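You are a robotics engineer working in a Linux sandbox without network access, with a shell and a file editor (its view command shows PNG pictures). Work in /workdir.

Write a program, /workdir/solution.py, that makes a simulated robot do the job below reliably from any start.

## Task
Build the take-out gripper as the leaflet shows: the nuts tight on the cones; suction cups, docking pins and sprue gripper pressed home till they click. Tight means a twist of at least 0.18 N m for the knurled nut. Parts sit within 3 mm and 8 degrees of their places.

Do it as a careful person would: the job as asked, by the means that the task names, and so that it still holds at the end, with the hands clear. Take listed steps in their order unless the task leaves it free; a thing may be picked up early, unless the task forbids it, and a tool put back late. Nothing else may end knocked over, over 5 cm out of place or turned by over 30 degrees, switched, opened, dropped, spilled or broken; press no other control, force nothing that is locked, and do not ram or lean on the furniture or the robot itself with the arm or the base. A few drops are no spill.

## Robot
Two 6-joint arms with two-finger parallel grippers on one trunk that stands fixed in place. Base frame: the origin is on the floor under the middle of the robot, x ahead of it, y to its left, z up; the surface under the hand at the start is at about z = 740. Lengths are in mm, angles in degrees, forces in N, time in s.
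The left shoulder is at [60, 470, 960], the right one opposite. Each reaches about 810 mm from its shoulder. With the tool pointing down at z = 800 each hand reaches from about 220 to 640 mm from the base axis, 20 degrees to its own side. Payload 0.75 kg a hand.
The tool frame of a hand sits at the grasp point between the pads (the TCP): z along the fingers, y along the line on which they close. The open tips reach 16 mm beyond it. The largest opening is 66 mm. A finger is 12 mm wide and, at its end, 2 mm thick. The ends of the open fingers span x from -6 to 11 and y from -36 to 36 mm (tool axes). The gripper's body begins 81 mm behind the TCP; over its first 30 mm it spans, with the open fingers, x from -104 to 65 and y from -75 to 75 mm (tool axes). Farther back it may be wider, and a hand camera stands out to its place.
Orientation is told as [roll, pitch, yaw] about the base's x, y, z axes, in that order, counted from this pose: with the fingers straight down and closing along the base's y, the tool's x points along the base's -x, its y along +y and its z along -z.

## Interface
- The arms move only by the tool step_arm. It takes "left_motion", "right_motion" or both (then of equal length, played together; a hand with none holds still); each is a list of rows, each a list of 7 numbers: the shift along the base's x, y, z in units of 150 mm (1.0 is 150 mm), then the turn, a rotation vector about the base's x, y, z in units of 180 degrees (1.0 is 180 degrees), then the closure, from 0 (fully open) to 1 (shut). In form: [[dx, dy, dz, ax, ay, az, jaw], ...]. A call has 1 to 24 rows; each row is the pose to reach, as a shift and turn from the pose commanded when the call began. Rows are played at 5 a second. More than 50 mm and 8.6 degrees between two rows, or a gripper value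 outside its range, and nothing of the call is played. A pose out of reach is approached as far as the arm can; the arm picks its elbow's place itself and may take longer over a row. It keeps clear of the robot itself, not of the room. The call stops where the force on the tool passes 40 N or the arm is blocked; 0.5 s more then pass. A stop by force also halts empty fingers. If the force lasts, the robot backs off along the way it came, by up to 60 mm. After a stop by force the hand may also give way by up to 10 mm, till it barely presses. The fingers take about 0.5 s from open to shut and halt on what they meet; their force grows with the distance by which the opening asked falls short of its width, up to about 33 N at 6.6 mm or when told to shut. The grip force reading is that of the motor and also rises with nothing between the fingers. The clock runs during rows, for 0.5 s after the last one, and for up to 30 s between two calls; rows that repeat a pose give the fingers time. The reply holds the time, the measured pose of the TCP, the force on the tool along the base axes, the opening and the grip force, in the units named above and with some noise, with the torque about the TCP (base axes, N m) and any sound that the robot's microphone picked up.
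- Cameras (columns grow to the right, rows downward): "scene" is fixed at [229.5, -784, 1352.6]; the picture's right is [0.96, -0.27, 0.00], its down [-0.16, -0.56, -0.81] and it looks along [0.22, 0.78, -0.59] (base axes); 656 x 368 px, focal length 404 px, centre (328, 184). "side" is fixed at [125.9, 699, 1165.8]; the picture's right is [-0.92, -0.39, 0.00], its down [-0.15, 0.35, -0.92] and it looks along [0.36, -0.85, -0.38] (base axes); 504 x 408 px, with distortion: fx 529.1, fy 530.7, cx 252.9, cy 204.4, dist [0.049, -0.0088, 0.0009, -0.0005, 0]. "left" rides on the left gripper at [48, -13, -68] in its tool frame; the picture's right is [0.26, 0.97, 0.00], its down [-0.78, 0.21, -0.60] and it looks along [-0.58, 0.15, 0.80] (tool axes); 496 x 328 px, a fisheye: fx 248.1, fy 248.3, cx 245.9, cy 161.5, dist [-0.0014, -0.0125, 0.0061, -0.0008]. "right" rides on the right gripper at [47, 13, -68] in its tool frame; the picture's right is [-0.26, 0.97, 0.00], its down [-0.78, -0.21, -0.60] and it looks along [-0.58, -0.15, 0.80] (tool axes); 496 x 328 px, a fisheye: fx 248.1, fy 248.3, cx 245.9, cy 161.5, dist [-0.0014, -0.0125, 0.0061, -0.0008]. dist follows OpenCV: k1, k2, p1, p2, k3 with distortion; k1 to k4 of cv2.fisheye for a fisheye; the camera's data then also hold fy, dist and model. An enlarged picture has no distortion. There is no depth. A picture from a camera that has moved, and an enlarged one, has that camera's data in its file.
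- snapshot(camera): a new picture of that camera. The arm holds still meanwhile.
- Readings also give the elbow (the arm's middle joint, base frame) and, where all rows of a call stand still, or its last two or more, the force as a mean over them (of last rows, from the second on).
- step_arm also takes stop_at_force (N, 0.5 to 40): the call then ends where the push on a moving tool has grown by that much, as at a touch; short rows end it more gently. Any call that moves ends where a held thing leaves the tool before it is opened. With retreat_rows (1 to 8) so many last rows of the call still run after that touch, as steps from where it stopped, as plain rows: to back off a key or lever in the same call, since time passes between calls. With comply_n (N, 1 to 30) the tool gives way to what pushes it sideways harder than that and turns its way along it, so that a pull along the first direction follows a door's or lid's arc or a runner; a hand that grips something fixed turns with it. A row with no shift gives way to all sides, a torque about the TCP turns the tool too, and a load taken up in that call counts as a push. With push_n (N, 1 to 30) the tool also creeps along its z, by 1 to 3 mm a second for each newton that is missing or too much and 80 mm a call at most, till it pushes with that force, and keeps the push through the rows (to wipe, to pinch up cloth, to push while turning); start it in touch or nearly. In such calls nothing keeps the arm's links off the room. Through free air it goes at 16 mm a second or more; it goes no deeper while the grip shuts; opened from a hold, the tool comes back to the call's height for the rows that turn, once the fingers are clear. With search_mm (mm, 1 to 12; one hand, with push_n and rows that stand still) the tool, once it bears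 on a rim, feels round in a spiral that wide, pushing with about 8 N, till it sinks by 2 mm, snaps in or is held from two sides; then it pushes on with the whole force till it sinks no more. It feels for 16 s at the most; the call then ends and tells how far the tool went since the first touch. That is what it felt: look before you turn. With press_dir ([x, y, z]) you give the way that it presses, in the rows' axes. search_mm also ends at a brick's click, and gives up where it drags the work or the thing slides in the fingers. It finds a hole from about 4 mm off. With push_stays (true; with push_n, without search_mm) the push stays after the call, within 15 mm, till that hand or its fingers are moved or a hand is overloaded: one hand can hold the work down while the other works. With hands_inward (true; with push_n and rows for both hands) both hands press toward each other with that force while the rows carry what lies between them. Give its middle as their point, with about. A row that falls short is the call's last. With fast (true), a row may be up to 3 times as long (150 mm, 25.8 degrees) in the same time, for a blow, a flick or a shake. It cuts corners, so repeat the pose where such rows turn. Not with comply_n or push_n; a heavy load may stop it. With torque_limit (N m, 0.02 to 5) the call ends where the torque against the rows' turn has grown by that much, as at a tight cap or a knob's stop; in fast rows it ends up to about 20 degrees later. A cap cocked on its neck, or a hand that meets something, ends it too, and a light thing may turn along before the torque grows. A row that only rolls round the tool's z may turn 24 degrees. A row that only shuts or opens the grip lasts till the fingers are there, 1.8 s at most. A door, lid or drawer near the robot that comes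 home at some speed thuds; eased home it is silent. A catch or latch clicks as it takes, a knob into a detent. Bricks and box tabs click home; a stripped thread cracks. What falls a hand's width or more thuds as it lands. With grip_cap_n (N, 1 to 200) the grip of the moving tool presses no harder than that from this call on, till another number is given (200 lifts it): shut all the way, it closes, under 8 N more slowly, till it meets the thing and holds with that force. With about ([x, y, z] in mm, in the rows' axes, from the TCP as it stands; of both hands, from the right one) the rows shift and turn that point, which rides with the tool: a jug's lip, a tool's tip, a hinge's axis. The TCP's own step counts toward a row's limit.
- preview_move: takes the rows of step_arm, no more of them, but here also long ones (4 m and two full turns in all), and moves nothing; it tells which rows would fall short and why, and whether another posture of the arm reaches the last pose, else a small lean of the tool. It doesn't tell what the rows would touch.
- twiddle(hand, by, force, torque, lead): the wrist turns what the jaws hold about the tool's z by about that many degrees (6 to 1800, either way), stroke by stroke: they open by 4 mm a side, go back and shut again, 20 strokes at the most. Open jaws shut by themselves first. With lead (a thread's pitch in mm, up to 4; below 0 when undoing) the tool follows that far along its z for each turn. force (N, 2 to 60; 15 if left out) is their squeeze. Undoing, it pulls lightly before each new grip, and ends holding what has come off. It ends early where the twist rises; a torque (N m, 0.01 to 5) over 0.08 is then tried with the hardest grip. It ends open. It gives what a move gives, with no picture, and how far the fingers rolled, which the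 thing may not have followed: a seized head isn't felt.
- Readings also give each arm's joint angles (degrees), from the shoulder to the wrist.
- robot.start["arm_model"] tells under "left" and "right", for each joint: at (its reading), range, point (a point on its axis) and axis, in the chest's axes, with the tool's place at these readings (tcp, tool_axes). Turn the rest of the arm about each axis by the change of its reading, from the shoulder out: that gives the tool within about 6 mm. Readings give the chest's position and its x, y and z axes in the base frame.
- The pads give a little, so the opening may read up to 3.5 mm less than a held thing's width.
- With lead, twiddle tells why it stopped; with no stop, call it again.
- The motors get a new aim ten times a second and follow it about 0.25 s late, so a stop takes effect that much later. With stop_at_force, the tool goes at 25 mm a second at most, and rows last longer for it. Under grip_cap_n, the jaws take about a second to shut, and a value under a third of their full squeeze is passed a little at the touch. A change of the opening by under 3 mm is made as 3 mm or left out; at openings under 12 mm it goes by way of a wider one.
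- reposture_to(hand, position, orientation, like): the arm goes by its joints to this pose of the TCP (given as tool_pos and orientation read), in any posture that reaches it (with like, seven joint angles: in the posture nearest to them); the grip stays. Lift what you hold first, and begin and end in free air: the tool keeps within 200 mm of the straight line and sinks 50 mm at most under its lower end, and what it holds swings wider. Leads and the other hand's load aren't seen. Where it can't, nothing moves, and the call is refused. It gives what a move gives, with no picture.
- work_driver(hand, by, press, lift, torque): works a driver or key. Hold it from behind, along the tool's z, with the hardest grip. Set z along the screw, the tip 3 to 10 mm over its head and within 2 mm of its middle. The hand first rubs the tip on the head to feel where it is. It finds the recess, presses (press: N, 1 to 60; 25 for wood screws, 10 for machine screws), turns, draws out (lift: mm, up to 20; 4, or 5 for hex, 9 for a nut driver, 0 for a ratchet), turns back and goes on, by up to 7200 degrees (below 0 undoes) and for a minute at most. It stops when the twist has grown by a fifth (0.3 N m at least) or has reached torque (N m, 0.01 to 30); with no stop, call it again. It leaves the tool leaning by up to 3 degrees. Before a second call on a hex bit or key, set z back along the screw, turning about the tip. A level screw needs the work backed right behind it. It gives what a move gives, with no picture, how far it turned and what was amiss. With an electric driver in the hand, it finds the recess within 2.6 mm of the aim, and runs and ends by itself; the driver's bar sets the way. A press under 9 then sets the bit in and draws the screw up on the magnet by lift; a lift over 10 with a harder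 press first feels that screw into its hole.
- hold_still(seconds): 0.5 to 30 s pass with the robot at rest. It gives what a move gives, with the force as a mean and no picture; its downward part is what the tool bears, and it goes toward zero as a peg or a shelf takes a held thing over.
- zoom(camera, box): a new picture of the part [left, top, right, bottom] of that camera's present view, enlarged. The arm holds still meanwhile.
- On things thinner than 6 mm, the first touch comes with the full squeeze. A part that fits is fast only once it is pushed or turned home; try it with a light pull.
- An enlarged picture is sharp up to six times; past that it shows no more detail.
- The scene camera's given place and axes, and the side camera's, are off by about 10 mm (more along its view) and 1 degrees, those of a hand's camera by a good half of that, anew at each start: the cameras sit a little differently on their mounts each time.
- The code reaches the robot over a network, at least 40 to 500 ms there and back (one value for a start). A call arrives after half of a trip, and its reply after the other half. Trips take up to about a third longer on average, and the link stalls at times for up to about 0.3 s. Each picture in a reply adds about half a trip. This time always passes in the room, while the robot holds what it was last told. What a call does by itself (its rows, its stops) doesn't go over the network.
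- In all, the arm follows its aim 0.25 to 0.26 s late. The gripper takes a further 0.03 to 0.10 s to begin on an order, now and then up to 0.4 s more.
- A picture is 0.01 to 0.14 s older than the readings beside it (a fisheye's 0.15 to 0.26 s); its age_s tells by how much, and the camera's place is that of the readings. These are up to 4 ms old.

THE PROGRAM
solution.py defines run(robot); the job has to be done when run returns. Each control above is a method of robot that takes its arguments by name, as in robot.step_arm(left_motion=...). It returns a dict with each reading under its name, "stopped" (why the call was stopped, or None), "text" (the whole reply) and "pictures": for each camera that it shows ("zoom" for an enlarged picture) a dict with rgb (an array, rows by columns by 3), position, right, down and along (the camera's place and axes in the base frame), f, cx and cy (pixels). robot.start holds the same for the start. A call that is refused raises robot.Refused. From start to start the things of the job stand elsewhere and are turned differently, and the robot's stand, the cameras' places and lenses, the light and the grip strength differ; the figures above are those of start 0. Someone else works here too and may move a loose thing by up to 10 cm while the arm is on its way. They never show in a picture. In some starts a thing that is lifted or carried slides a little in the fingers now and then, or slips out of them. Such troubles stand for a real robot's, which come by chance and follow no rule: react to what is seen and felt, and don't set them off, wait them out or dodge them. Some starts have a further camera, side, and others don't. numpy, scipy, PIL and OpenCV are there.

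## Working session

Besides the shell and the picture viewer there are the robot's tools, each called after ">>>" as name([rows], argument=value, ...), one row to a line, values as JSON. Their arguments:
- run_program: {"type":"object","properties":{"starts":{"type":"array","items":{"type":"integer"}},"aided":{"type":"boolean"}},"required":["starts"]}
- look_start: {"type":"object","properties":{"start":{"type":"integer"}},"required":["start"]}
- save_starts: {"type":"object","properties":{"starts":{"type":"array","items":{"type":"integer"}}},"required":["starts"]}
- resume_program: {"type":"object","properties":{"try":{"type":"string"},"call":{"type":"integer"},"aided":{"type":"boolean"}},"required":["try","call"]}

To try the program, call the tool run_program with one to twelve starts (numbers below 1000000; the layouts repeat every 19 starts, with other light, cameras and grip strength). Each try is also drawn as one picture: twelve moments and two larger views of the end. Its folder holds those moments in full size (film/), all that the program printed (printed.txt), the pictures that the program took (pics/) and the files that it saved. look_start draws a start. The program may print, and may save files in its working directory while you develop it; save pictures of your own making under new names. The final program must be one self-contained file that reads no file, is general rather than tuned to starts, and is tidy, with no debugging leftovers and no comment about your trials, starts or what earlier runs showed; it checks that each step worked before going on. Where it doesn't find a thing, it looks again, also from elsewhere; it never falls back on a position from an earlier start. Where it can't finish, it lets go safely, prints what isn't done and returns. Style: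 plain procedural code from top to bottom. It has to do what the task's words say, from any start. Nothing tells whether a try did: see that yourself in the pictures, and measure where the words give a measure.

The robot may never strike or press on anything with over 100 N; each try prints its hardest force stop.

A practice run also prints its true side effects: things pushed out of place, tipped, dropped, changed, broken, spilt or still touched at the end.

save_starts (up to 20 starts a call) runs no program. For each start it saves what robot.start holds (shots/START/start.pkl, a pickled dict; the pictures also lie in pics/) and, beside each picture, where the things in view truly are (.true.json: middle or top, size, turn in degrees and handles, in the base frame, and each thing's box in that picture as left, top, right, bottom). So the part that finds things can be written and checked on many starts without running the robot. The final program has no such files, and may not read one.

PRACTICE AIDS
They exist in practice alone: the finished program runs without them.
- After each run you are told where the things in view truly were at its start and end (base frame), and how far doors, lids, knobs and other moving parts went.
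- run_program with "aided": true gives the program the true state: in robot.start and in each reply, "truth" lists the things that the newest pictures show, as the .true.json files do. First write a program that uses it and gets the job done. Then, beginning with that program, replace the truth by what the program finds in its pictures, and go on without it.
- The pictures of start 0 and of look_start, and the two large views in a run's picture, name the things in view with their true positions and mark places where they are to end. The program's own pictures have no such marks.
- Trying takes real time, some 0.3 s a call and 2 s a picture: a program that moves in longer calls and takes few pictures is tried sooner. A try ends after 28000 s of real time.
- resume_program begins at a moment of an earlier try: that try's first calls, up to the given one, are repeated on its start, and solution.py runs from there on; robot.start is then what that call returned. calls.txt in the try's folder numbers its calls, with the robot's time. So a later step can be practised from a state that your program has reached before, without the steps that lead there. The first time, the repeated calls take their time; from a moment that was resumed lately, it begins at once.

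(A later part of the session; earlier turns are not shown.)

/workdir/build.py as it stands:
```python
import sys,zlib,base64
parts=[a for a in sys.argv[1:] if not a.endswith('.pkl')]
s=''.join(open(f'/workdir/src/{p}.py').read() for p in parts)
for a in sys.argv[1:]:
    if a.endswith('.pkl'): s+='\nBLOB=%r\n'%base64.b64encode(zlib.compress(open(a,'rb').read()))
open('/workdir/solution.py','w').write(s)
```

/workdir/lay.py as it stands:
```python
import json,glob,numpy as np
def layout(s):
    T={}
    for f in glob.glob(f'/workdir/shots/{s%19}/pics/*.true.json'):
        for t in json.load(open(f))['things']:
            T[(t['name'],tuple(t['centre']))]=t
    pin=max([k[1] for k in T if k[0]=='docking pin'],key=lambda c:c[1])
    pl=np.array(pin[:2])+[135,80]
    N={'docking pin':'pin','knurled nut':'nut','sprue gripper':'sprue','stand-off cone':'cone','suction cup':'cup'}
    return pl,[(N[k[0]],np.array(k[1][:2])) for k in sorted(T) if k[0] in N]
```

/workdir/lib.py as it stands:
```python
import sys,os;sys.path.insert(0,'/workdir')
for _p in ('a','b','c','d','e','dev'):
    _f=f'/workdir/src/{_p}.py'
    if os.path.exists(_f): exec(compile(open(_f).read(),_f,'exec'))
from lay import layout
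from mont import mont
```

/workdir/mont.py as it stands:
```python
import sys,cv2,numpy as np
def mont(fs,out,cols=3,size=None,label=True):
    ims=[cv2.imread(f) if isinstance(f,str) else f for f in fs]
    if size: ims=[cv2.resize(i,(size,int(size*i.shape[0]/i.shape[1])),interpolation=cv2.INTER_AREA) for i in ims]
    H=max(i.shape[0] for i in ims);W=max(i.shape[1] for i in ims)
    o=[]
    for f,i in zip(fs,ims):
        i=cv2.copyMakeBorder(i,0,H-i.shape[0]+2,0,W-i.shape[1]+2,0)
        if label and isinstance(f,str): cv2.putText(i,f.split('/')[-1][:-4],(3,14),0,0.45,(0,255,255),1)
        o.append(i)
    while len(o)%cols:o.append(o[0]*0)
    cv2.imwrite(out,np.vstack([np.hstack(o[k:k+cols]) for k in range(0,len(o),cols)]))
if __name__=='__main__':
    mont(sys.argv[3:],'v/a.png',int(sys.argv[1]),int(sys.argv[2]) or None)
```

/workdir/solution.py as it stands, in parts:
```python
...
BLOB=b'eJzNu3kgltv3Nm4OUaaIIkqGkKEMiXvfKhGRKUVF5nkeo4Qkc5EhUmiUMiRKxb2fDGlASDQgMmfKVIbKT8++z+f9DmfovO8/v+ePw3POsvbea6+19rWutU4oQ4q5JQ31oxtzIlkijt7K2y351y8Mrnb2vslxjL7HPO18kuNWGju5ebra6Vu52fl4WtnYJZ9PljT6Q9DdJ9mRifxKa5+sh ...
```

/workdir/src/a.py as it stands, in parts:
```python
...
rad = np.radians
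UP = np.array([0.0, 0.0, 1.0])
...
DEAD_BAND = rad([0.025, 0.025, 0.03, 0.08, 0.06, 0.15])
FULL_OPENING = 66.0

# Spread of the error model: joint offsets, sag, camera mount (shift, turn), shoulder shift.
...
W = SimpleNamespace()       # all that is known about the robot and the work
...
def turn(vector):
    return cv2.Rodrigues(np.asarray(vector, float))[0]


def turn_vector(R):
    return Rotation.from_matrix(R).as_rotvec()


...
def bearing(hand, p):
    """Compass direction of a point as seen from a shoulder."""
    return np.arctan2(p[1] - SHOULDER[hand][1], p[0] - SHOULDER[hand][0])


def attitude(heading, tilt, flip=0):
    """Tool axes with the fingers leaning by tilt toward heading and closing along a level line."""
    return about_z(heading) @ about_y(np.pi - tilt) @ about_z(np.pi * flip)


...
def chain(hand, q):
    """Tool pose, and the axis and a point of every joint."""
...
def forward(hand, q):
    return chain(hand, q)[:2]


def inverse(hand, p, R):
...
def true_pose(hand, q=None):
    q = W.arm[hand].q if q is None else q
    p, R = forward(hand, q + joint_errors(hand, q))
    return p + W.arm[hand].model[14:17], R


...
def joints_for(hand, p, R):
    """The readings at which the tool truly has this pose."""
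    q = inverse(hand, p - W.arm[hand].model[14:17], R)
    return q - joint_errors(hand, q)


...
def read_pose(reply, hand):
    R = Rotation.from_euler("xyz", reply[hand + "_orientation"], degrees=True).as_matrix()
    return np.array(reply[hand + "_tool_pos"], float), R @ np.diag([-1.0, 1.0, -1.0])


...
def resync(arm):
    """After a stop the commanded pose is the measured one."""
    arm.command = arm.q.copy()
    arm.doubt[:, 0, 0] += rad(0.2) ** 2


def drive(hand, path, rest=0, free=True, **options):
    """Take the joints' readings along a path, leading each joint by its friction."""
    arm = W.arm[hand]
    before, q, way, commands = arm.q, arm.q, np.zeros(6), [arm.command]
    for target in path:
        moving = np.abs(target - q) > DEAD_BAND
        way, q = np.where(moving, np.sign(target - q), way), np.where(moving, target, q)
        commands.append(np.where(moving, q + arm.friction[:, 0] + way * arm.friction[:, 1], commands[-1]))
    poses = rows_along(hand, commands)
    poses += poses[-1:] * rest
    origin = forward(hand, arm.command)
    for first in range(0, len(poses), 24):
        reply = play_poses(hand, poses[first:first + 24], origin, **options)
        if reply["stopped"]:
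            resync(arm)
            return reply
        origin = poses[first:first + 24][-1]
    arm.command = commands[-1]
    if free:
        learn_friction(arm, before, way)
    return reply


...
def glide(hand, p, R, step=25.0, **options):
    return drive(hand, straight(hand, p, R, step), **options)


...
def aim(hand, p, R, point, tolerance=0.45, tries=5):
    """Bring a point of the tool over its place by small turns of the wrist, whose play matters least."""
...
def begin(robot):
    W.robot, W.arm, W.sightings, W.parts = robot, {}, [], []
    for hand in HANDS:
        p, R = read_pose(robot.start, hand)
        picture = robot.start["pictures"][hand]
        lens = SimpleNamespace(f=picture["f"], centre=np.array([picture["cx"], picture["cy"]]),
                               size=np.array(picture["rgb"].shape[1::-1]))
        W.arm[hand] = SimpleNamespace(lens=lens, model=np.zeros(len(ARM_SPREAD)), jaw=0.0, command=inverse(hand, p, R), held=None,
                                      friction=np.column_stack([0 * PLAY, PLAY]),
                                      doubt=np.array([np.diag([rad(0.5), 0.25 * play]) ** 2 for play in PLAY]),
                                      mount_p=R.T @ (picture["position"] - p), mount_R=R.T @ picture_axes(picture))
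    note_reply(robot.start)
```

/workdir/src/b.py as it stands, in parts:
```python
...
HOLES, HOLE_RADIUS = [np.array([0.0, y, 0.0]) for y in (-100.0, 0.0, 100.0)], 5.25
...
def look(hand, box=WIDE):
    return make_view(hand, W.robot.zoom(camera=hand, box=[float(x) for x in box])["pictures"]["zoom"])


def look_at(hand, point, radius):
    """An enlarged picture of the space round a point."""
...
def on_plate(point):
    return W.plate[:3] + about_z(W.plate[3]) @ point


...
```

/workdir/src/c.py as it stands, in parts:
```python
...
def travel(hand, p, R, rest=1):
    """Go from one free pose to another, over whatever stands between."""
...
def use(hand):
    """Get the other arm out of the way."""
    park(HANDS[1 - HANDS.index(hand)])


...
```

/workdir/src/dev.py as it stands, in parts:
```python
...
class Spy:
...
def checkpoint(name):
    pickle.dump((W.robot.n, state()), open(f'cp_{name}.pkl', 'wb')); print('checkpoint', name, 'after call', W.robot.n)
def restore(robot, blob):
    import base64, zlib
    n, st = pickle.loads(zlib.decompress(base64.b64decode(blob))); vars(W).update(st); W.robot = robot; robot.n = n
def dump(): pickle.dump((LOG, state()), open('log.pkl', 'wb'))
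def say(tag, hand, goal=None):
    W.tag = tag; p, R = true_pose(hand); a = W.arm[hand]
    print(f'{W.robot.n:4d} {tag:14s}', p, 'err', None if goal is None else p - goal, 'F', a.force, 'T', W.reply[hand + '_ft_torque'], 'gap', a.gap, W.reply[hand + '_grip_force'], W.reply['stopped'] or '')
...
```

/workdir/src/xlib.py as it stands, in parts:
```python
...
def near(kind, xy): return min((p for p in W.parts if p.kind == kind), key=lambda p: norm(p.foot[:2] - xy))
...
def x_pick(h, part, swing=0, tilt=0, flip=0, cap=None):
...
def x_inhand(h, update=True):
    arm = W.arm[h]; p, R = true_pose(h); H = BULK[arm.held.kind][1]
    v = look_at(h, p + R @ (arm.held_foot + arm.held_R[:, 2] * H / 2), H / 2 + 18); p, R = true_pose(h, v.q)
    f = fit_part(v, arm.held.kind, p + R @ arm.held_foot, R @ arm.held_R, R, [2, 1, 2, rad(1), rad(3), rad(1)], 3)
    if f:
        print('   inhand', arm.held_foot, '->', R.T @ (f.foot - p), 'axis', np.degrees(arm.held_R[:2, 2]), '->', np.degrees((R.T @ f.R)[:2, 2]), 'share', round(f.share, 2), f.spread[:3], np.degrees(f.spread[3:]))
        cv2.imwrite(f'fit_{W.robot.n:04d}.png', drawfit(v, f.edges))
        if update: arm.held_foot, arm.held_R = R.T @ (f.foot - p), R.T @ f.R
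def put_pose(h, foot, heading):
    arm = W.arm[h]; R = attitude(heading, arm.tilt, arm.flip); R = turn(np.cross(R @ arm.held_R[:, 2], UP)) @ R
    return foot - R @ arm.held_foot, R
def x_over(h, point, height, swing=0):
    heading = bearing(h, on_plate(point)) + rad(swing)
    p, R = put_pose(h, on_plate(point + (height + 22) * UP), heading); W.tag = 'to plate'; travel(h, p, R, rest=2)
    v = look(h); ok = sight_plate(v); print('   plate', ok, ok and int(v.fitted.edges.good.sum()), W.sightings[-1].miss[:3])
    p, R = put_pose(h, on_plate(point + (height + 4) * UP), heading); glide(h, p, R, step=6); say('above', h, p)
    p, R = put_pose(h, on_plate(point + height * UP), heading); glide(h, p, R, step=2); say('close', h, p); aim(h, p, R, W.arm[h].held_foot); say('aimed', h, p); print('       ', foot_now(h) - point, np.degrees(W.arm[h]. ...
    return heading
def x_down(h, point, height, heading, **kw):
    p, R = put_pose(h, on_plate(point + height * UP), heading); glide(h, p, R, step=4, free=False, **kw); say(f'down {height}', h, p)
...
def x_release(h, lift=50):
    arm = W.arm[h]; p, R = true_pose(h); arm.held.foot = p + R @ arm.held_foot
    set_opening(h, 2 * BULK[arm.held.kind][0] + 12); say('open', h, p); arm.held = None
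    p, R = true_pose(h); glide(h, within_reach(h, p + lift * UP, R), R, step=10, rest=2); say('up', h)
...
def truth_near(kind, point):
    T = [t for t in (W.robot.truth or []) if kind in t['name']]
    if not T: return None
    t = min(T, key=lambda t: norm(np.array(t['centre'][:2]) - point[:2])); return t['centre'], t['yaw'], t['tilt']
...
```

View /workdir/v/a.png

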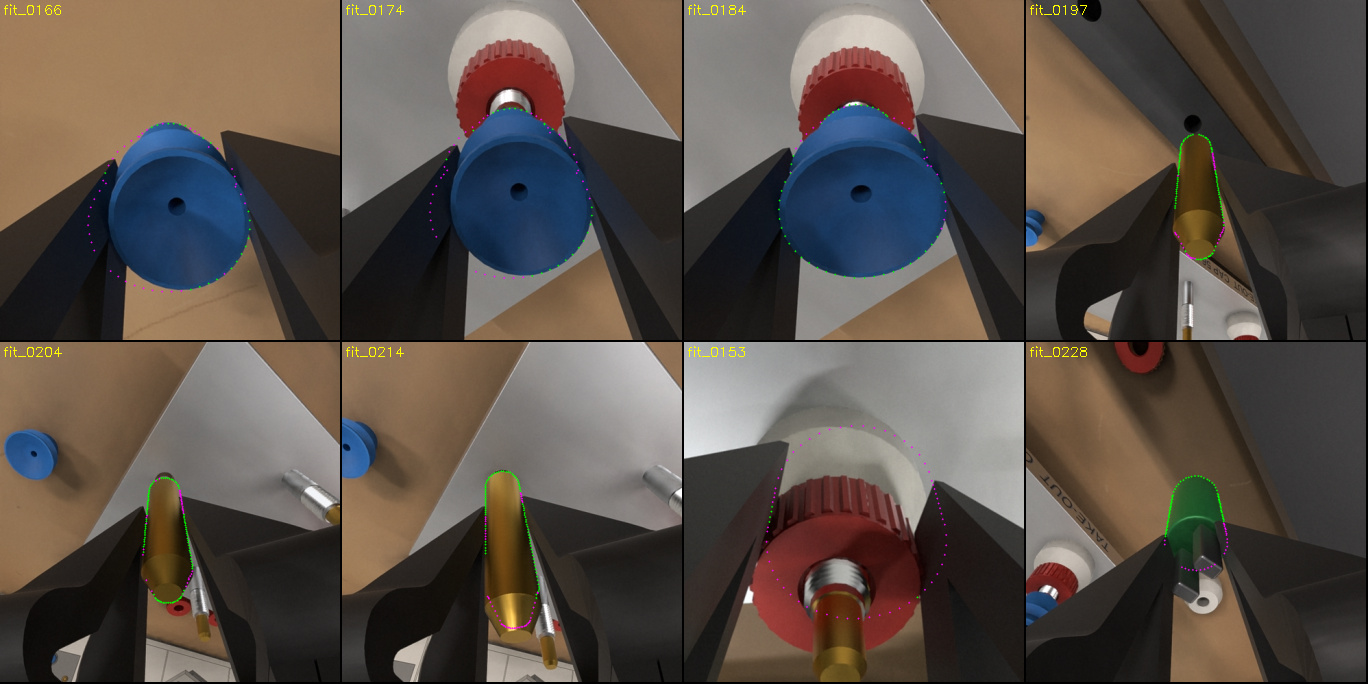

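```bash
cd /workdir; cat > /tmp/t.py <<'E'
exec(open('/workdir/lib.py').read())
L,st=pickle.load(open('/workdir/runs/008_start10/log.pkl','rb'))
h='right';p,R=np.array([300.,-400,930]),np.diag([-1.,1,-1])
for e in L:
    if e['name']=='step_arm' and h+'_motion' in e['kw'] and e['n']>157:
        m=np.array(e['kw'][h+'_motion'])[-1];p=p+m[:3]*150;R=turn(m[3:6]*np.pi)@R
        q=inverse(h,*read_pose(e['r'],h));qc=inverse(h,p,R)
        if 173<=e['n']<=187 or 203<=e['n']<=217:
            P,_,ax,pt=chain(h,q);J=np.vstack([np.cross(ax,P-pt).T/1000,ax.T]);tau=J.T@np.r_[e['r'][h+'_contact_force'],e['r'][h+'_ft_torque']]
            print(e['n'],' | '.join(f'{a:5.2f} {-b:6.2f}' for a,b in zip(np.degrees(qc-q),tau)))
E
python3 /tmp/t.py
```

```text
173  0.26   0.20 | -0.73   3.11 | -0.68   1.82 |  0.04   0.00 | -0.02   0.10 |  0.37   0.01
175  0.29   0.02 | -0.79   2.13 | -0.22   1.03 | -0.06  -0.06 | -0.47  -0.20 |  0.28   0.05
176  0.31   0.40 | -0.21   4.15 | -0.28   1.81 | -0.07   0.10 | -0.49  -0.44 |  0.34   0.03
177  0.28   0.17 | -0.02   6.18 |  0.02   3.05 |  0.07  -0.05 | -0.98  -0.39 |  0.30   0.01
178  0.28   0.73 | -0.40   2.91 |  0.36   0.68 |  0.07   0.24 | -1.14  -0.99 |  0.35  -0.00
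179  0.26   0.67 |  0.03   7.44 |  0.17   3.50 |  0.16   0.06 | -1.17  -0.59 |  0.25  -0.06
180  0.26   0.24 |  0.22   6.90 |  0.58   1.72 |  0.16  -0.02 | -1.77  -2.14 |  0.25  -0.02
181  0.31   0.47 |  0.53   9.47 |  0.62   3.48 |  0.06   0.03 | -2.13  -1.72 |  0.32   0.02
182  0.31   0.98 |  1.30  11.32 |  0.28   3.56 |  0.15   0.20 | -2.14  -2.68 |  0.25  -0.02
183  0.28   0.59 |  1.98  13.35 |  0.12   3.90 |  0.24   0.07 | -2.37  -3.37 |  0.26  -0.01
185  0.42   0.91 | -0.68  -1.17 | -1.07  -2.33 |  0.39   0.28 | -0.09  -1.75 |  0.20   0.20
186  0.31   0.09 | -0.75  -1.48 | -0.93  -2.39 | -0.12   0.08 |  0.05  -1.65 |  0.16  -0.02
187  0.28   0.47 | -0.59  -0.97 | -1.34  -1.97 | -0.09   0.28 |  0.27  -1.74 |  0.02   0.02
203 -0.30  -0.35 | -0.72   0.13 |  0.00   0.16 |  0.30  -0.11 | -0.43   0.06 |  0.20   0.04
205  0.19   0.75 | -0.45   1.24 | -0.18   0.76 |  0.15   0.34 | -0.08   0.01 |  0.01   0.05
206  0.20  -0.20 | -0.29   1.31 | -0.62  -0.70 | -0.27  -0.12 | -0.28  -1.19 |  0.06  -0.01
207  0.06   0.29 | -0.06   1.90 | -0.11   1.13 |  0.04   0.09 | -0.13  -0.02 | -0.09  -0.02
208 -0.37   0.04 |  0.12   2.73 | -0.53  -0.31 |  0.18   0.02 | -0.48  -1.41 | -0.27  -0.02
209 -0.30  -0.12 |  0.49   4.87 |  0.22   2.19 | -0.28  -0.20 | -0.33  -0.52 |  0.01  -0.06
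210  0.24   0.51 |  0.88   7.29 |  0.26   2.68 | -0.23   0.05 | -0.48  -1.09 |  0.36   0.01
211  0.12  -0.32 |  1.28   8.30 |  0.29   2.68 |  0.05  -0.20 | -0.59  -1.45 |  0.12   0.06
212  0.10  -0.30 |  1.44   9.10 |  0.31   3.90 |  0.13  -0.28 | -0.37  -0.88 |  0.01  -0.01
213 -0.26  -0.27 |  1.41   8.63 |  0.41   3.61 |  0.01  -0.18 | -0.32  -0.86 |  0.01   0.00
215  0.15  -0.23 | -0.68  -0.75 | -0.54  -0.91 | -0.14  -0.09 |  0.63  -0.20 |  0.10  -0.02
216  0.12  -0.02 | -0.66  -0.41 | -0.52  -1.02 | -0.12   0.05 | -0.20  -0.52 |  0.01   0.00
217  0.13   0.54 | -2.03  -0.76 | -0.64  -0.57 | -0.00   0.22 | -0.26  -0.03 | -0.08   0.03
```

```bash
cd /workdir; python3 - <<'E'
s=open('/workdir/src/a.py').read()
s=s.replace('''FULL_OPENING = 66.0
''','''STIFFNESS = np.array([90.0, 260.0, 230.0, 25.0, 80.0, 10.0])      # N m per radian
FULL_OPENING = 66.0
''')
s=s.replace('''def drive(hand, path, rest=0, free=True, **options):
    """Take the joints' readings along a path, leading each joint by its friction."""
    arm = W.arm[hand]
    before, q, way, commands = arm.q, arm.q, np.zeros(6), [arm.command]
    for target in path:
        moving = np.abs(target - q) > DEAD_BAND
        way, q = np.where(moving, np.sign(target - q), way), np.where(moving, target, q)
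        commands.append(np.where(moving, q + arm.friction[:, 0] + way * arm.friction[:, 1], commands[-1]))
''','''def give_under_push(hand, q):
    """How far the joints give for each newton with which the tool pushes straight down."""
    p, _, axes, pivots = chain(hand, q)
    return -np.cross(axes, p - pivots)[:, 2] / 1000 / STIFFNESS


def drive(hand, path, rest=0, free=True, push=0.0, **options):
    """Take the joints' readings along a path, leading each joint by its friction and by a downward push."""
    arm = W.arm[hand]
    before, q, way, commands = arm.q, arm.q, np.zeros(6), [arm.command]
    plain = arm.command - arm.push * give_under_push(hand, arm.q)
    for target, force in zip(path, np.linspace(arm.push, push, len(path) + 1)[1:]):
        moving = np.abs(target - q) > DEAD_BAND
        way, q = np.where(moving, np.sign(target - q), way), np.where(moving, target, q)
        plain = np.where(moving, q + arm.friction[:, 0] + way * arm.friction[:, 1], plain)
        commands.append(plain + force * give_under_push(hand, q))
''')
s=s.replace('''        if reply["stopped"]:
            resync(arm)
            return reply
''','''        if reply["stopped"] or "out of reach" in reply["text"]:
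            resync(arm)
            return reply
''').replace('''    arm.command = commands[-1]
''','''    arm.command, arm.push = commands[-1], push
''').replace('''    arm.command = arm.q.copy()
    arm.doubt''','''    arm.command, arm.push = arm.q.copy(), 0.0
    arm.doubt''').replace("jaw=0.0, command","jaw=0.0, push=0.0, command")
open('/workdir/src/a.py','w').write(s)
E
cat >> src/xlib.py <<'E'
def heard(): return [l for l in W.reply['text'].split('\n') if not l.startswith(('left', 'right', 'chest', 'time'))]
def x_push(h, p, R, forces):
    for F in forces:
        here = true_pose(h)[0]; goal = np.r_[p[:2], here[2] - 1.5]
        drive(h, [joints_for(h, goal, R)] * 2, rest=2, free=False, push=F); say(f'push {F}', h, p)
        if heard(): print(heard()); return True
def x_top(h, top, heading, tilt, forces, opening=0):
    R = attitude(heading, rad(tilt)); tip = np.array([5.0 if tilt > 8 else 0, 0, 16.]); p = top - R @ tip
    W.arm[h].jaw = 1 - opening / 66
    glide(h, p + 14 * UP, R, step=15); glide(h, p + 6 * UP, R, step=4); glide(h, p + 3 * UP, R, step=2); aim(h, p + 3 * UP, R, tip, .8); say('top', h, p); look_at(h, top, 30)
    glide(h, p, R, step=2, free=False); say('touch', h, p)
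    x_push(h, p, R, forces); here = true_pose(h)[0]
    drive(h, [joints_for(h, here + UP, R)] * 2, free=False); say('unload', h, p); glide(h, p + 25 * UP, R, step=10, rest=1)
E
cat > src/x2.py <<'E'
def run(robot):
    robot = Spy(robot)
    try:
        restore(robot, BLOB); h = 'right'; T = HOLES[0]; C = on_plate(T); arm = W.arm[h]; hd = bearing(h, C)
        for a in W.arm.values(): a.push = 0.
        for dz in (-2, -7): x_down(h, T, dz, hd)
        p, R = put_pose(h, C - 13 * UP, hd)
        ok = x_push(h, p, R, (3, 6, 9, 12, 15))
        x_inhand(h, False); print(truth_near('pin', C))
        drive(h, [joints_for(h, true_pose(h)[0], R)] * 2, free=False)
        x_release(h, 60); look(h); print(truth_near('pin', C))
        x_top(h, C + 75 * UP, hd, 0, (6, 10, 14, 18, 22, 26, 30)); look(h); print(truth_near('pin', C)); checkpoint('pin')
        travel(h, np.array([330., -100, 960]), attitude(rad(60), 0))
        o = forward(h, arm.command); W.tag = 'probe'
        for hdg, tilt in ((0, 0), (90, 0), (90, 30), (150, 35)):
            for y in (-450, -250, 0):
                out = []
                for z in (760, 800, 850, 900, 950):
                    R = attitude(rad(hdg), rad(tilt)); rv = turn_vector(R @ o[1].T) / np.pi
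                    rows = [[*((np.array([x, y, z]) - o[0]) / 150), *rv, 0.] for x in (300, 80)]
                    r = robot.preview_move(right_motion=[[float(x) for x in row] for row in rows])
                    if z == 760 and y == 0 and hdg == 0: print(r['text'])
    finally: print_exc(file=sys.stdout); checkpoint('probed')
    try:
        h = 'left'; use(h); T = HOLES[1]; C = on_plate(T); arm = W.arm[h]
        x_pick(h, near('sprue', (207, 20)), swing=45, tilt=0)
        hd = x_over(h, T, 3); x_inhand(h, False); checkpoint('sprue_over')
        for dz in (-2, -7): x_down(h, T, dz, hd)
        p, R = put_pose(h, C - 12 * UP, hd)
        ok = x_push(h, p, R, (3, 6, 9, 12, 15, 18))
        x_inhand(h, False); print(truth_near('sprue', C))
        drive(h, [joints_for(h, true_pose(h)[0], R)] * 2, free=False)
        x_release(h, 60); look_at(h, C + 50 * UP, 40); print(truth_near('sprue', C))
    except Exception: print_exc(file=sys.stdout)
    finally: dump()
E
python3 build.py a b c dev xlib x2 runs/008_start10/cp_pin_over.pkl; python3 -c "import solution"
```

```text
(no output)
```

>>> resume_program(try="008_start10", call=204, aided=true)

```text
start 10: the program ran to its end; ended at 580 s after 120 calls; force stops 0; side effects: none; picture: runs/009_start10/film.png
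truly, at the start (base frame, mm): stand-off cone middle [277.0, 316.0, 751.0], turned -45.0 degrees; stand-off cone middle [283.0, 205.0, 751.0], turned -106.0 degrees; stand-off cone middle [375.0, 267.0, 751.0], turned -99.0 degrees; stand-off cone middle [263.0, 133.0, 751.0], turned 142.0 degrees; knurled nut middle [430.0, 172.0, 747.0], turned 158.0 degrees; suction cup middle [397.0, -183.0, 753.0], turned -32.0 degrees; knurled nut middle [470.0, -8.0, 747.0], turned -168.0 degrees; suction cup middle [236.0, -360.0, 753.0], turned 75.0 degrees; knurled nut middle [204.0, -36.0, 747.0], turned -51.0 degrees; suction cup middle [352.0, -261.0, 753.0], turned 160.0 degrees; knurled nut middle [458.0, 42.0, 747.0], turned -130.0 degrees; suction cup middle [473.0, -114.0, 753.0], turned -31.0 degrees; docking pin middle [220.0, -90.0, 786.0], turned -90.0 degrees; docking pin middle [220.0, -150.0, 786.0], turned -90.0 degrees; sprue gripper middle [207.0, 20.0, 780.0], turned -160.0 degrees; leaflet middle [639.0, 46.0, 873.0], turned -82.0 degrees
truly, at the end (base frame, mm): stand-off cone middle [277.0, 316.0, 751.0], turned -45.0 degrees; stand-off cone middle [313.0, 34.0, 801.0], turned -102.0 degrees; stand-off cone middle [375.0, 267.0, 751.0], turned -99.0 degrees; stand-off cone middle [263.0, 133.0, 751.0], turned 142.0 degrees; knurled nut middle [313.0, 33.0, 819.0], turned 121.0 degrees; suction cup middle [397.0, -183.0, 753.0], turned -32.0 degrees; knurled nut middle [470.0, -8.0, 747.0], turned -168.0 degrees; suction cup middle [236.0, -360.0, 753.0], turned 75.0 degrees; knurled nut middle [204.0, -36.0, 747.0], turned -51.0 degrees; suction cup middle [313.0, 34.0, 849.0], turned -169.0 degrees; knurled nut middle [458.0, 42.0, 747.0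], turned -130.0 degrees; suction cup middle [473.0, -114.0, 753.0], turned -31.0 degrees; docking pin middle [220.0, -90.0, 786.0], turned -90.0 degrees; docking pin middle [356.0, -110.0, 819.0], turned -102.0 degrees; sprue gripper middle [372.0, -53.0, 801.0], turned -156.0 degrees; leaflet middle [639.0, 46.0, 873.0], turned -82.0 degrees
 35.7 0.0 
 300 shut           [215.71  17.17 808.65] err [ 2.14  2.05 29.77] F [ 0.46 -0.97  2.78] T [0.08, 0.01, 0.03] gap 20.6 32.6 
 301 lifted         [218.77  14.5  845.64] err None F [ 0.07 -0.38 -3.26] T [-0.06, -0.06, -0.09] gap 20.6 32.9 
   inhand [ 1.21  0.   68.76] -> [ 0.86 -1.92 69.3 ] axis [-0.2  -0.01] -> [1.03 1.61] share 0.64 [0.1  0.05 0.24] [0.14 0.28 1.  ]
   plate True 184 [-0.2   0.57  0.14]
 305 above          [358.43 -17.69 860.96] err [-3.9   0.48 -5.05] F [ 5.5 -9.6 -1.7] T [-0.01, 0.03, 0.05] gap 20.6 32.9 
 306 close          [359.77 -18.53 861.84] err [-2.56 -0.36 -0.17] F [-4.4  6.8  0.6] T [0.02, 0.07, -0.02] gap 20.6 33.1 
 310 aimed          [361.6  -18.27 860.89] err [-0.73 -0.11 -1.12] F [ 1.5 -3.5 -0.4] T [-0.01, 0.05, -0.01] gap 20.6 32.8 
        [-0.27 -0.21  1.88] [ 0.06 -2.09  1.55  0.89 -0.61  0.06  0.22  0.83  0.46  0.14  0.3   0.27]
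   inhand [ 0.86 -1.92 69.3 ] -> [ 0.28 -1.16 69.36] axis [1.03 1.61] -> [1.42 1.14] share 0.63 [0.1  0.05 0.26] [0.16 0.28 1.  ]
checkpoint sprue_over after call 311
 312 down -2        [361.41 -16.96 859.2 ] err [-0.93  1.2   2.19] F [-3.7  5.9 -0.4] T [-0.04, -0.06, -0.07] gap 20.6 33.3 
 313 down -7        [361.94 -18.38 858.66] err [-0.4  -0.22  6.65] F [ 0.4 -0.9  8.9] T [0.03, 0.21, -0.03] gap 20.6 33.0 
 314 push 3         [361.76 -17.66 858.6 ] err [ 0.3  -0.35 11.37] F [ 0.46 -0.85  4.3 ] T [-0.12, -0.06, -0.03] gap 20.6 32.5 
 315 push 6         [361.12 -16.88 858.66] err [-0.34  0.43 11.43] F [ 2.67 -4.    8.77] T [-0.02, 0.15, 0.05] gap 20.6 33.3 
 316 push 9         [361.55 -17.66 858.49] err [ 0.09 -0.36 11.26] F [-1.15  2.94 10.11] T [0.06, 0.19, 0.05] gap 20.6 32.8 
 317 push 12        [361.16 -17.68 858.45] err [-0.3  -0.37 11.22] F [ 3.48 -4.96 16.64] T [0.02, 0.14, 0.06] gap 20.6 32.6 
 318 push 15        [360.66 -17.42 858.52] err [-0.8  -0.11 11.29] F [ 1.28 -0.44 15.33] T [-0.07, 0.0, 0.05] gap 20.6 33.5 
 319 push 18        [359.71 -16.66 858.09] err [-1.75  0.65 10.86] F [-1.5   4.28 18.03] T [-0.13, 0.01, 0.07] gap 20.6 32.7 
   inhand [ 0.86 -1.92 69.3 ] -> [-1.39  1.01 68.55] axis [1.03 1.61] -> [ 3.16 -1.11] share 0.64 [0.1  0.05 0.27] [0.18 0.33 1.  ]
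([352.0, -8.0, 831.0], 169.0, 1)
 322 open           [359.22 -15.48 857.95] err [-0.19 -0.02  0.25] F [ 3.64 -6.58 -1.06] T [-0.01, -0.08, -0.02] gap 33.6 0.0 
 323 up             [353.83  -6.99 919.63] err None F [ 0.58 -0.88 -2.2 ] T [-0.09, -0.01, 0.05] gap 33.6 0.0 
([372.0, -53.0, 801.0], -156.0, 90)
```

```bash
cd /workdir; R=runs/009_start10; head -62 $R/printed.txt | cut -c1-190; grep -E "preview" $R/texts.txt | sed -E 's/.*stopped=None \|//' | cut -c1-260 | head -8;  grep -E "step_arm.*short" $R/texts.txt | cut -c1-330; python3 mont.py 3 400 $R/fit_0302.png $R/fit_0311.png $R/fit_0320.png
```

```text
 205 down -2        [ 361.31 -115.57  843.53] err [-0.33 -0.03  0.09] F [ 1.3 -1.6  1.9] T [-0.09, 0.05, 0.05] gap 15.0 33.0 
 206 down -7        [ 361.77 -114.8   841.77] err [0.12 0.73 3.33] F [-0.2 -0.6  3.9] T [-0.09, 0.15, 0.04] gap 15.0 32.6 
 207 push 3         [ 361.77 -114.68  841.39] err [0.12 0.86 8.95] F [-1.79 -2.32  3.91] T [0.01, -0.05, -0.01] gap 15.0 33.0 
 208 push 6         [ 361.68 -115.09  838.96] err [0.03 0.44 6.52] F [-1.42 -0.71  4.86] T [0.0, -0.03, 0.02] gap 15.0 33.1 
 209 push 9         [ 361.79 -115.33  835.69] err [0.15 0.2  3.25] F [ 1.1   2.86 10.58] T [0.0, -0.01, 0.01] gap 15.0 33.4 
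 210 push 12        [ 361.48 -115.32  832.87] err [-0.17  0.21  0.43] F [-1.37  0.56 10.5 ] T [0.02, 0.0, 0.02] gap 15.0 32.7 
['heard: snap']
   inhand [ 0.8   1.16 55.51] -> [ 1.6   1.05 55.83] axis [-0.01 -0.18] -> [-1.33 -0.2 ] share 0.7 [0.17 0.04 0.22] [0.07 0.19 1.  ]
([355.0, -110.0, 819.0], -102.0, 1)
 213 open           [ 361.43 -116.52  832.78] err [ 0.06 -1.3  -0.19] F [-3.44 -3.25  0.36] T [0.07, -0.03, 0.04] gap 28.0 0.2 
 214 up             [ 361.   -117.8   891.19] err None F [-0.3   0.04 -2.36] T [0.05, -0.01, -0.03] gap 28.0 0.1 
([355.0, -110.0, 819.0], -102.0, 1)
 218 top            [ 360.73 -116.11  883.5 ] err [ 0.35 -0.63  2.58] F [-0.7 -0.8  0.9] T [0.04, -0.05, -0.07] gap 0.0 25.7 
 220 touch          [ 360.11 -115.54  881.34] err [-0.27 -0.05  0.41] F [-2.7 -3.2  0.7] T [-0.1, 0.01, -0.07] gap 0.0 25.9 
 221 push 6         [ 359.45 -118.1   876.17] err [-0.92 -2.61 -4.75] F [-1.14 -1.36  4.62] T [0.05, -0.04, 0.02] gap 0.0 25.9 
 222 push 10        [ 360.6  -117.06  876.01] err [ 0.23 -1.57 -4.91] F [-2.89 -3.91 16.29] T [-0.16, 0.07, 0.02] gap 0.0 26.1 
 223 push 14        [ 361.17 -116.52  876.06] err [ 0.8  -1.03 -4.86] F [-1.62 -2.22 19.27] T [-0.12, 0.05, 0.07] gap 0.0 26.1 
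 224 push 18        [ 361.17 -116.52  876.06] err [ 0.8  -1.03 -4.86] F [-2.81 -3.47 20.52] T [-0.1, -0.04, 0.04] gap 0.0 25.7 
 225 push 22        [ 361.17 -116.52  876.06] err [ 0.8  -1.03 -4.86] F [-2.07 -3.03 24.22] T [-0.13, 0.03, 0.03] gap 0.0 26.0 
 226 push 26        [ 361.19 -116.71  875.98] err [ 0.82 -1.22 -4.95] F [-3.91 -4.94 26.68] T [-0.05, -0.09, 0.06] gap 0.0 25.3 
 227 push 30        [ 361.6  -116.99  875.9 ] err [ 1.22 -1.5  -5.03] F [-3.25 -2.49 31.48] T [-0.06, -0.04, 0.08] gap 0.0 25.8 
 228 unload         [ 361.61 -118.24  876.66] err [ 1.23 -2.75 -4.27] F [-0.2 -0.3 -3.5] T [0.0, -0.04, 0.05] gap 0.0 25.8 
([356.0, -110.0, 819.0], -102.0, 1)
checkpoint pin after call 230
right hand would fall short: row 2 (row 2: the arm would meet the robot's body; short by 158.0 mm and 0.0 degrees; no clear posture reaches the last pose from here)
NoneType: None
checkpoint probed after call 291
 293 hover          [202.64  21.63 835.79] err [ -4.36   1.63 -13.21] F [-1.49  4.33  0.79] T [0.07, 0.04, 0.0] gap 35.7 0.0 
   fit (array([ 6.57, -4.88, -0.12]), np.float64(0.28))
   clear [20.18]
 295 over           [218.32  16.59 840.63] err [ 4.75  1.46 -0.25] F [-1.3  4.8  1. ] T [-0.05, 0.04, 0.12] gap 35.7 0.0 
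 296 down           [216.64  17.63 809.56] err [ 3.07  2.51 26.68] F [ 0.5 -0.2  1.7] T [0.05, 0.03, -0.05] gap 35.7 0.2 
 299 settled        [216.11  18.02 808.84] err [ 2.54  2.9  29.96] F [-0.5  1.2  1.4] T [0.06, 0.03, -0.04] gap 35.7 0.0 
 300 shut           [215.71  17.17 808.65] err [ 2.14  2.05 29.77] F [ 0.46 -0.97  2.78] T [0.08, 0.01, 0.03] gap 20.6 32.6 
 301 lifted         [218.77  14.5  845.64] err None F [ 0.07 -0.38 -3.26] T [-0.06, -0.06, -0.09] gap 20.6 32.9 
   inhand [ 1.21  0.   68.76] -> [ 0.86 -1.92 69.3 ] axis [-0.2  -0.01] -> [1.03 1.61] share 0.64 [0.1  0.05 0.24] [0.14 0.28 1.  ]
   plate True 184 [-0.2   0.57  0.14]
 305 above          [358.43 -17.69 860.96] err [-3.9   0.48 -5.05] F [ 5.5 -9.6 -1.7] T [-0.01, 0.03, 0.05] gap 20.6 32.9 
 306 close          [359.77 -18.53 861.84] err [-2.56 -0.36 -0.17] F [-4.4  6.8  0.6] T [0.02, 0.07, -0.02] gap 20.6 33.1 
 310 aimed          [361.6  -18.27 860.89] err [-0.73 -0.11 -1.12] F [ 1.5 -3.5 -0.4] T [-0.01, 0.05, -0.01] gap 20.6 32.8 
        [-0.27 -0.21  1.88] [ 0.06 -2.09  1.55  0.89 -0.61  0.06  0.22  0.83  0.46  0.14  0.3   0.27]
   inhand [ 0.86 -1.92 69.3 ] -> [ 0.28 -1.16 69.36] axis [1.03 1.61] -> [1.42 1.14] share 0.63 [0.1  0.05 0.26] [0.16 0.28 1.  ]
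checkpoint sprue_over after call 311
 312 down -2        [361.41 -16.96 859.2 ] err [-0.93  1.2   2.19] F [-3.7  5.9 -0.4] T [-0.04, -0.06, -0.07] gap 20.6 33.3 
 313 down -7        [361.94 -18.38 858.66] err [-0.4  -0.22  6.65] F [ 0.4 -0.9  8.9] T [0.03, 0.21, -0.03] gap 20.6 33.0 
 314 push 3         [361.76 -17.66 858.6 ] err [ 0.3  -0.35 11.37] F [ 0.46 -0.85  4.3 ] T [-0.12, -0.06, -0.03] gap 20.6 32.5 
 315 push 6         [361.12 -16.88 858.66] err [-0.34  0.43 11.43] F [ 2.67 -4.    8.77] T [-0.02, 0.15, 0.05] gap 20.6 33.3 
 316 push 9         [361.55 -17.66 858.49] err [ 0.09 -0.36 11.26] F [-1.15  2.94 10.11] T [0.06, 0.19, 0.05] gap 20.6 32.8 
 317 push 12        [361.16 -17.68 858.45] err [-0.3  -0.37 11.22] F [ 3.48 -4.96 16.64] T [0.02, 0.14, 0.06] gap 20.6 32.6 
 318 push 15        [360.66 -17.42 858.52] err [-0.8  -0.11 11.29] F [ 1.28 -0.44 15.33] T [-0.07, 0.0, 0.05] gap 20.6 33.5 
 319 push 18        [359.71 -16.66 858.09] err [-1.75  0.65 10.86] F [-1.5   4.28 18.03] T [-0.13, 0.01, 0.07] gap 20.6 32.7 
   inhand [ 0.86 -1.92 69.3 ] -> [-1.39  1.01 68.55] axis [1.03 1.61] -> [ 3.16 -1.11] share 0.64 [0.1  0.05 0.27] [0.18 0.33 1.  ]
([352.0, -8.0, 831.0], 169.0, 1)
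 322 open           [359.22 -15.48 857.95] err [-0.19 -0.02  0.25] F [ 3.64 -6.58 -1.06] T [-0.01, -0.08, -0.02] gap 33.6 0.0 
 323 up             [353.83  -6.99 919.63] err None F [ 0.58 -0.88 -2.2 ] T [-0.09, -0.01, 0.05] gap 33.6 0.0 
([372.0, -53.0, 801.0], -156.0, 90)
 right hand would fall short: row 2 (row 2: the arm would meet the robot's body; short by 158.0 mm and 0.0 degrees; no clear posture reaches the last pose from here)
 right hand would fall short: row 2 (row 2: the arm would meet the robot's body; short by 150.0 mm and 0.0 degrees; no clear posture reaches the last pose from here)
 right hand would fall short: row 2 (row 2: the arm would meet the robot's body; short by 109.0 mm and 0.0 degrees; no clear posture reaches the last pose from here)
 right hand would fall short: row 2 (row 2: the arm would meet the robot's body; short by 94.0 mm and 0.0 degrees; no clear posture reaches the last pose from here)
 right hand would fall short: row 2 (row 2: the arm would meet the robot's body; short by 51.0 mm and 0.0 degrees; no clear posture reaches the last pose from here)
 right hand would fall short: row 2 (row 2: the arm would meet the robot's body; short by 158.0 mm and 0.0 degrees; no clear posture reaches the last pose from here)
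 right hand would fall short: row 2 (row 2: the arm would meet the robot's body; short by 117.0 mm and 0.0 degrees; no clear posture reaches the last pose from here)
 right hand would fall short: row 2 (row 2: the arm would meet the robot's body; short by 109.0 mm and 0.0 degrees; no clear posture reaches the last pose from here)
296 over t=534.8 step_arm {'left_motion': (8, [-0.0768, 0.0147, -0.4143, 0.0011, 0.0067, -0.0029, 0.4545])} stopped=None | left hand out of reach, approached as far as the arm can: row 5 (row 5: the arm would meet the robot's body; short by 6.0 mm and 0.0 degrees)
297 down t=536.0 step_arm {'left_motion': (2, [-0.0144, -0.017, -0.2598, -0.0102, 0.0011, 0.0067, 0.4545])} stopped=None | left hand out of reach, approached as far as the arm can: row 1 (row 1: the arm would meet the robot's body; short by 39.0 mm and 2.0 degrees)
298 down t=537.2 step_arm {'left_motion': (2, [-0.0131, -0.0183, -0.2585, -0.0105, 0.0007, 0.0067, 0.4545])} stopped=None | left hand out of reach, approached as far as the arm can: row 1 (row 1: the arm would meet the robot's body; short by 39.0 mm and 2.0 degrees)
299 down t=538.4 step_arm {'left_motion': (2, [-0.0124, -0.019, -0.2572, -0.0105, 0.0007, 0.0067, 0.4545])} stopped=None | left hand out of reach, approached as far as the arm can: row 1 (row 1: the arm would meet the robot's body; short by 39.0 mm and 2.0 degrees)
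```

View /workdir/v/a.png

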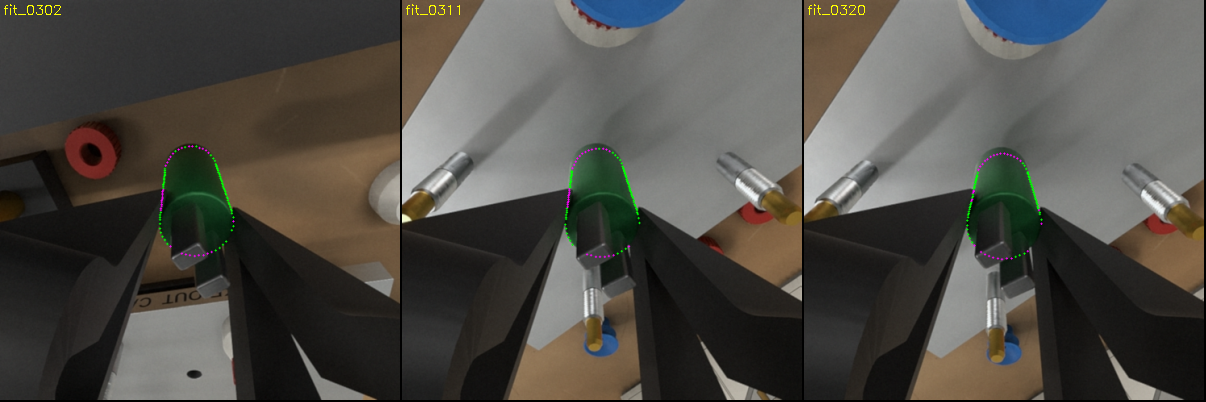

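```bash
cd /workdir; R=runs/009_start10; python3 - <<'E'
import re
L=[l for l in open('/workdir/runs/009_start10/texts.txt') if 'preview_move' in l]
i=0
for hdg, tilt in ((0, 0), (90, 0), (90, 30), (150, 35)):
    for y in (-450, -250, 0):
        o=[]
        for z in (760, 800, 850, 900, 950):
            t=L[i].split('|',1)[1];i+=1
            m=re.findall(r'row (\d): ([^;]*); short by ([\d.]+) mm and ([\d.]+)',t)
            o.append(','.join(f"r{a}:{b.split()[-1]}:{80+float(c):.0f}/{d}" for a,b,c,d in m) or 'ok')
        print(hdg,tilt,y,o)
E
python3 - <<'E'
import sys;sys.path.insert(0,'/workdir')
from mont import mont
mont(['/workdir/shots/10/pics/000_scene.png','/workdir/shots/10/pics/000_side.png'],'/workdir/v/a.png',2,None)
E
```

```text
0 0 -450 ['r2:body:238/0.0', 'r2:body:230/0.0', 'r2:body:189/0.0', 'r2:body:174/0.0', 'r2:body:131/0.0']
0 0 -250 ['r2:body:238/0.0', 'r2:body:197/0.0', 'r2:body:189/0.0', 'ok', 'ok']
0 0 0 ['r2:body:238/0.0', 'r2:body:197/0.0', 'r2:body:189/0.0', 'ok', 'ok']
90 0 -450 ['r2:body:253/0.0', 'r2:body:244/0.0', 'r2:body:201/0.0', 'r2:body:166/0.0', 'r2:body:124/0.0']
90 0 -250 ['r2:body:254/0.0', 'r2:body:201/0.0', 'r2:body:181/0.0', 'ok', 'ok']
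90 0 0 ['r2:body:253/0.0', 'r2:body:201/0.0', 'r2:body:180/0.0', 'ok', 'ok']
90 30 -450 ['r2:body:253/0.0', 'r2:body:248/0.0', 'r2:body:229/0.0', 'r2:body:166/0.0', 'r2:body:134/0.0']
90 30 -250 ['r2:body:254/0.0', 'r2:body:204/0.0', 'r2:body:181/0.0', 'ok', 'ok']
90 30 0 ['r2:body:254/0.0', 'r2:body:204/0.0', 'r2:body:180/0.0', 'ok', 'ok']
150 35 -450 ['r2:body:193/0.0', 'r2:body:190/0.0', 'r2:body:185/0.0', 'r2:body:174/0.0', 'r2:body:134/0.0']
150 35 -250 ['r2:body:193/0.0', 'r2:body:190/0.0', 'r2:body:185/0.0', 'ok', 'ok']
150 35 0 ['r2:body:193/0.0', 'r2:body:190/0.0', 'r2:body:185/0.0', 'ok', 'ok']
```

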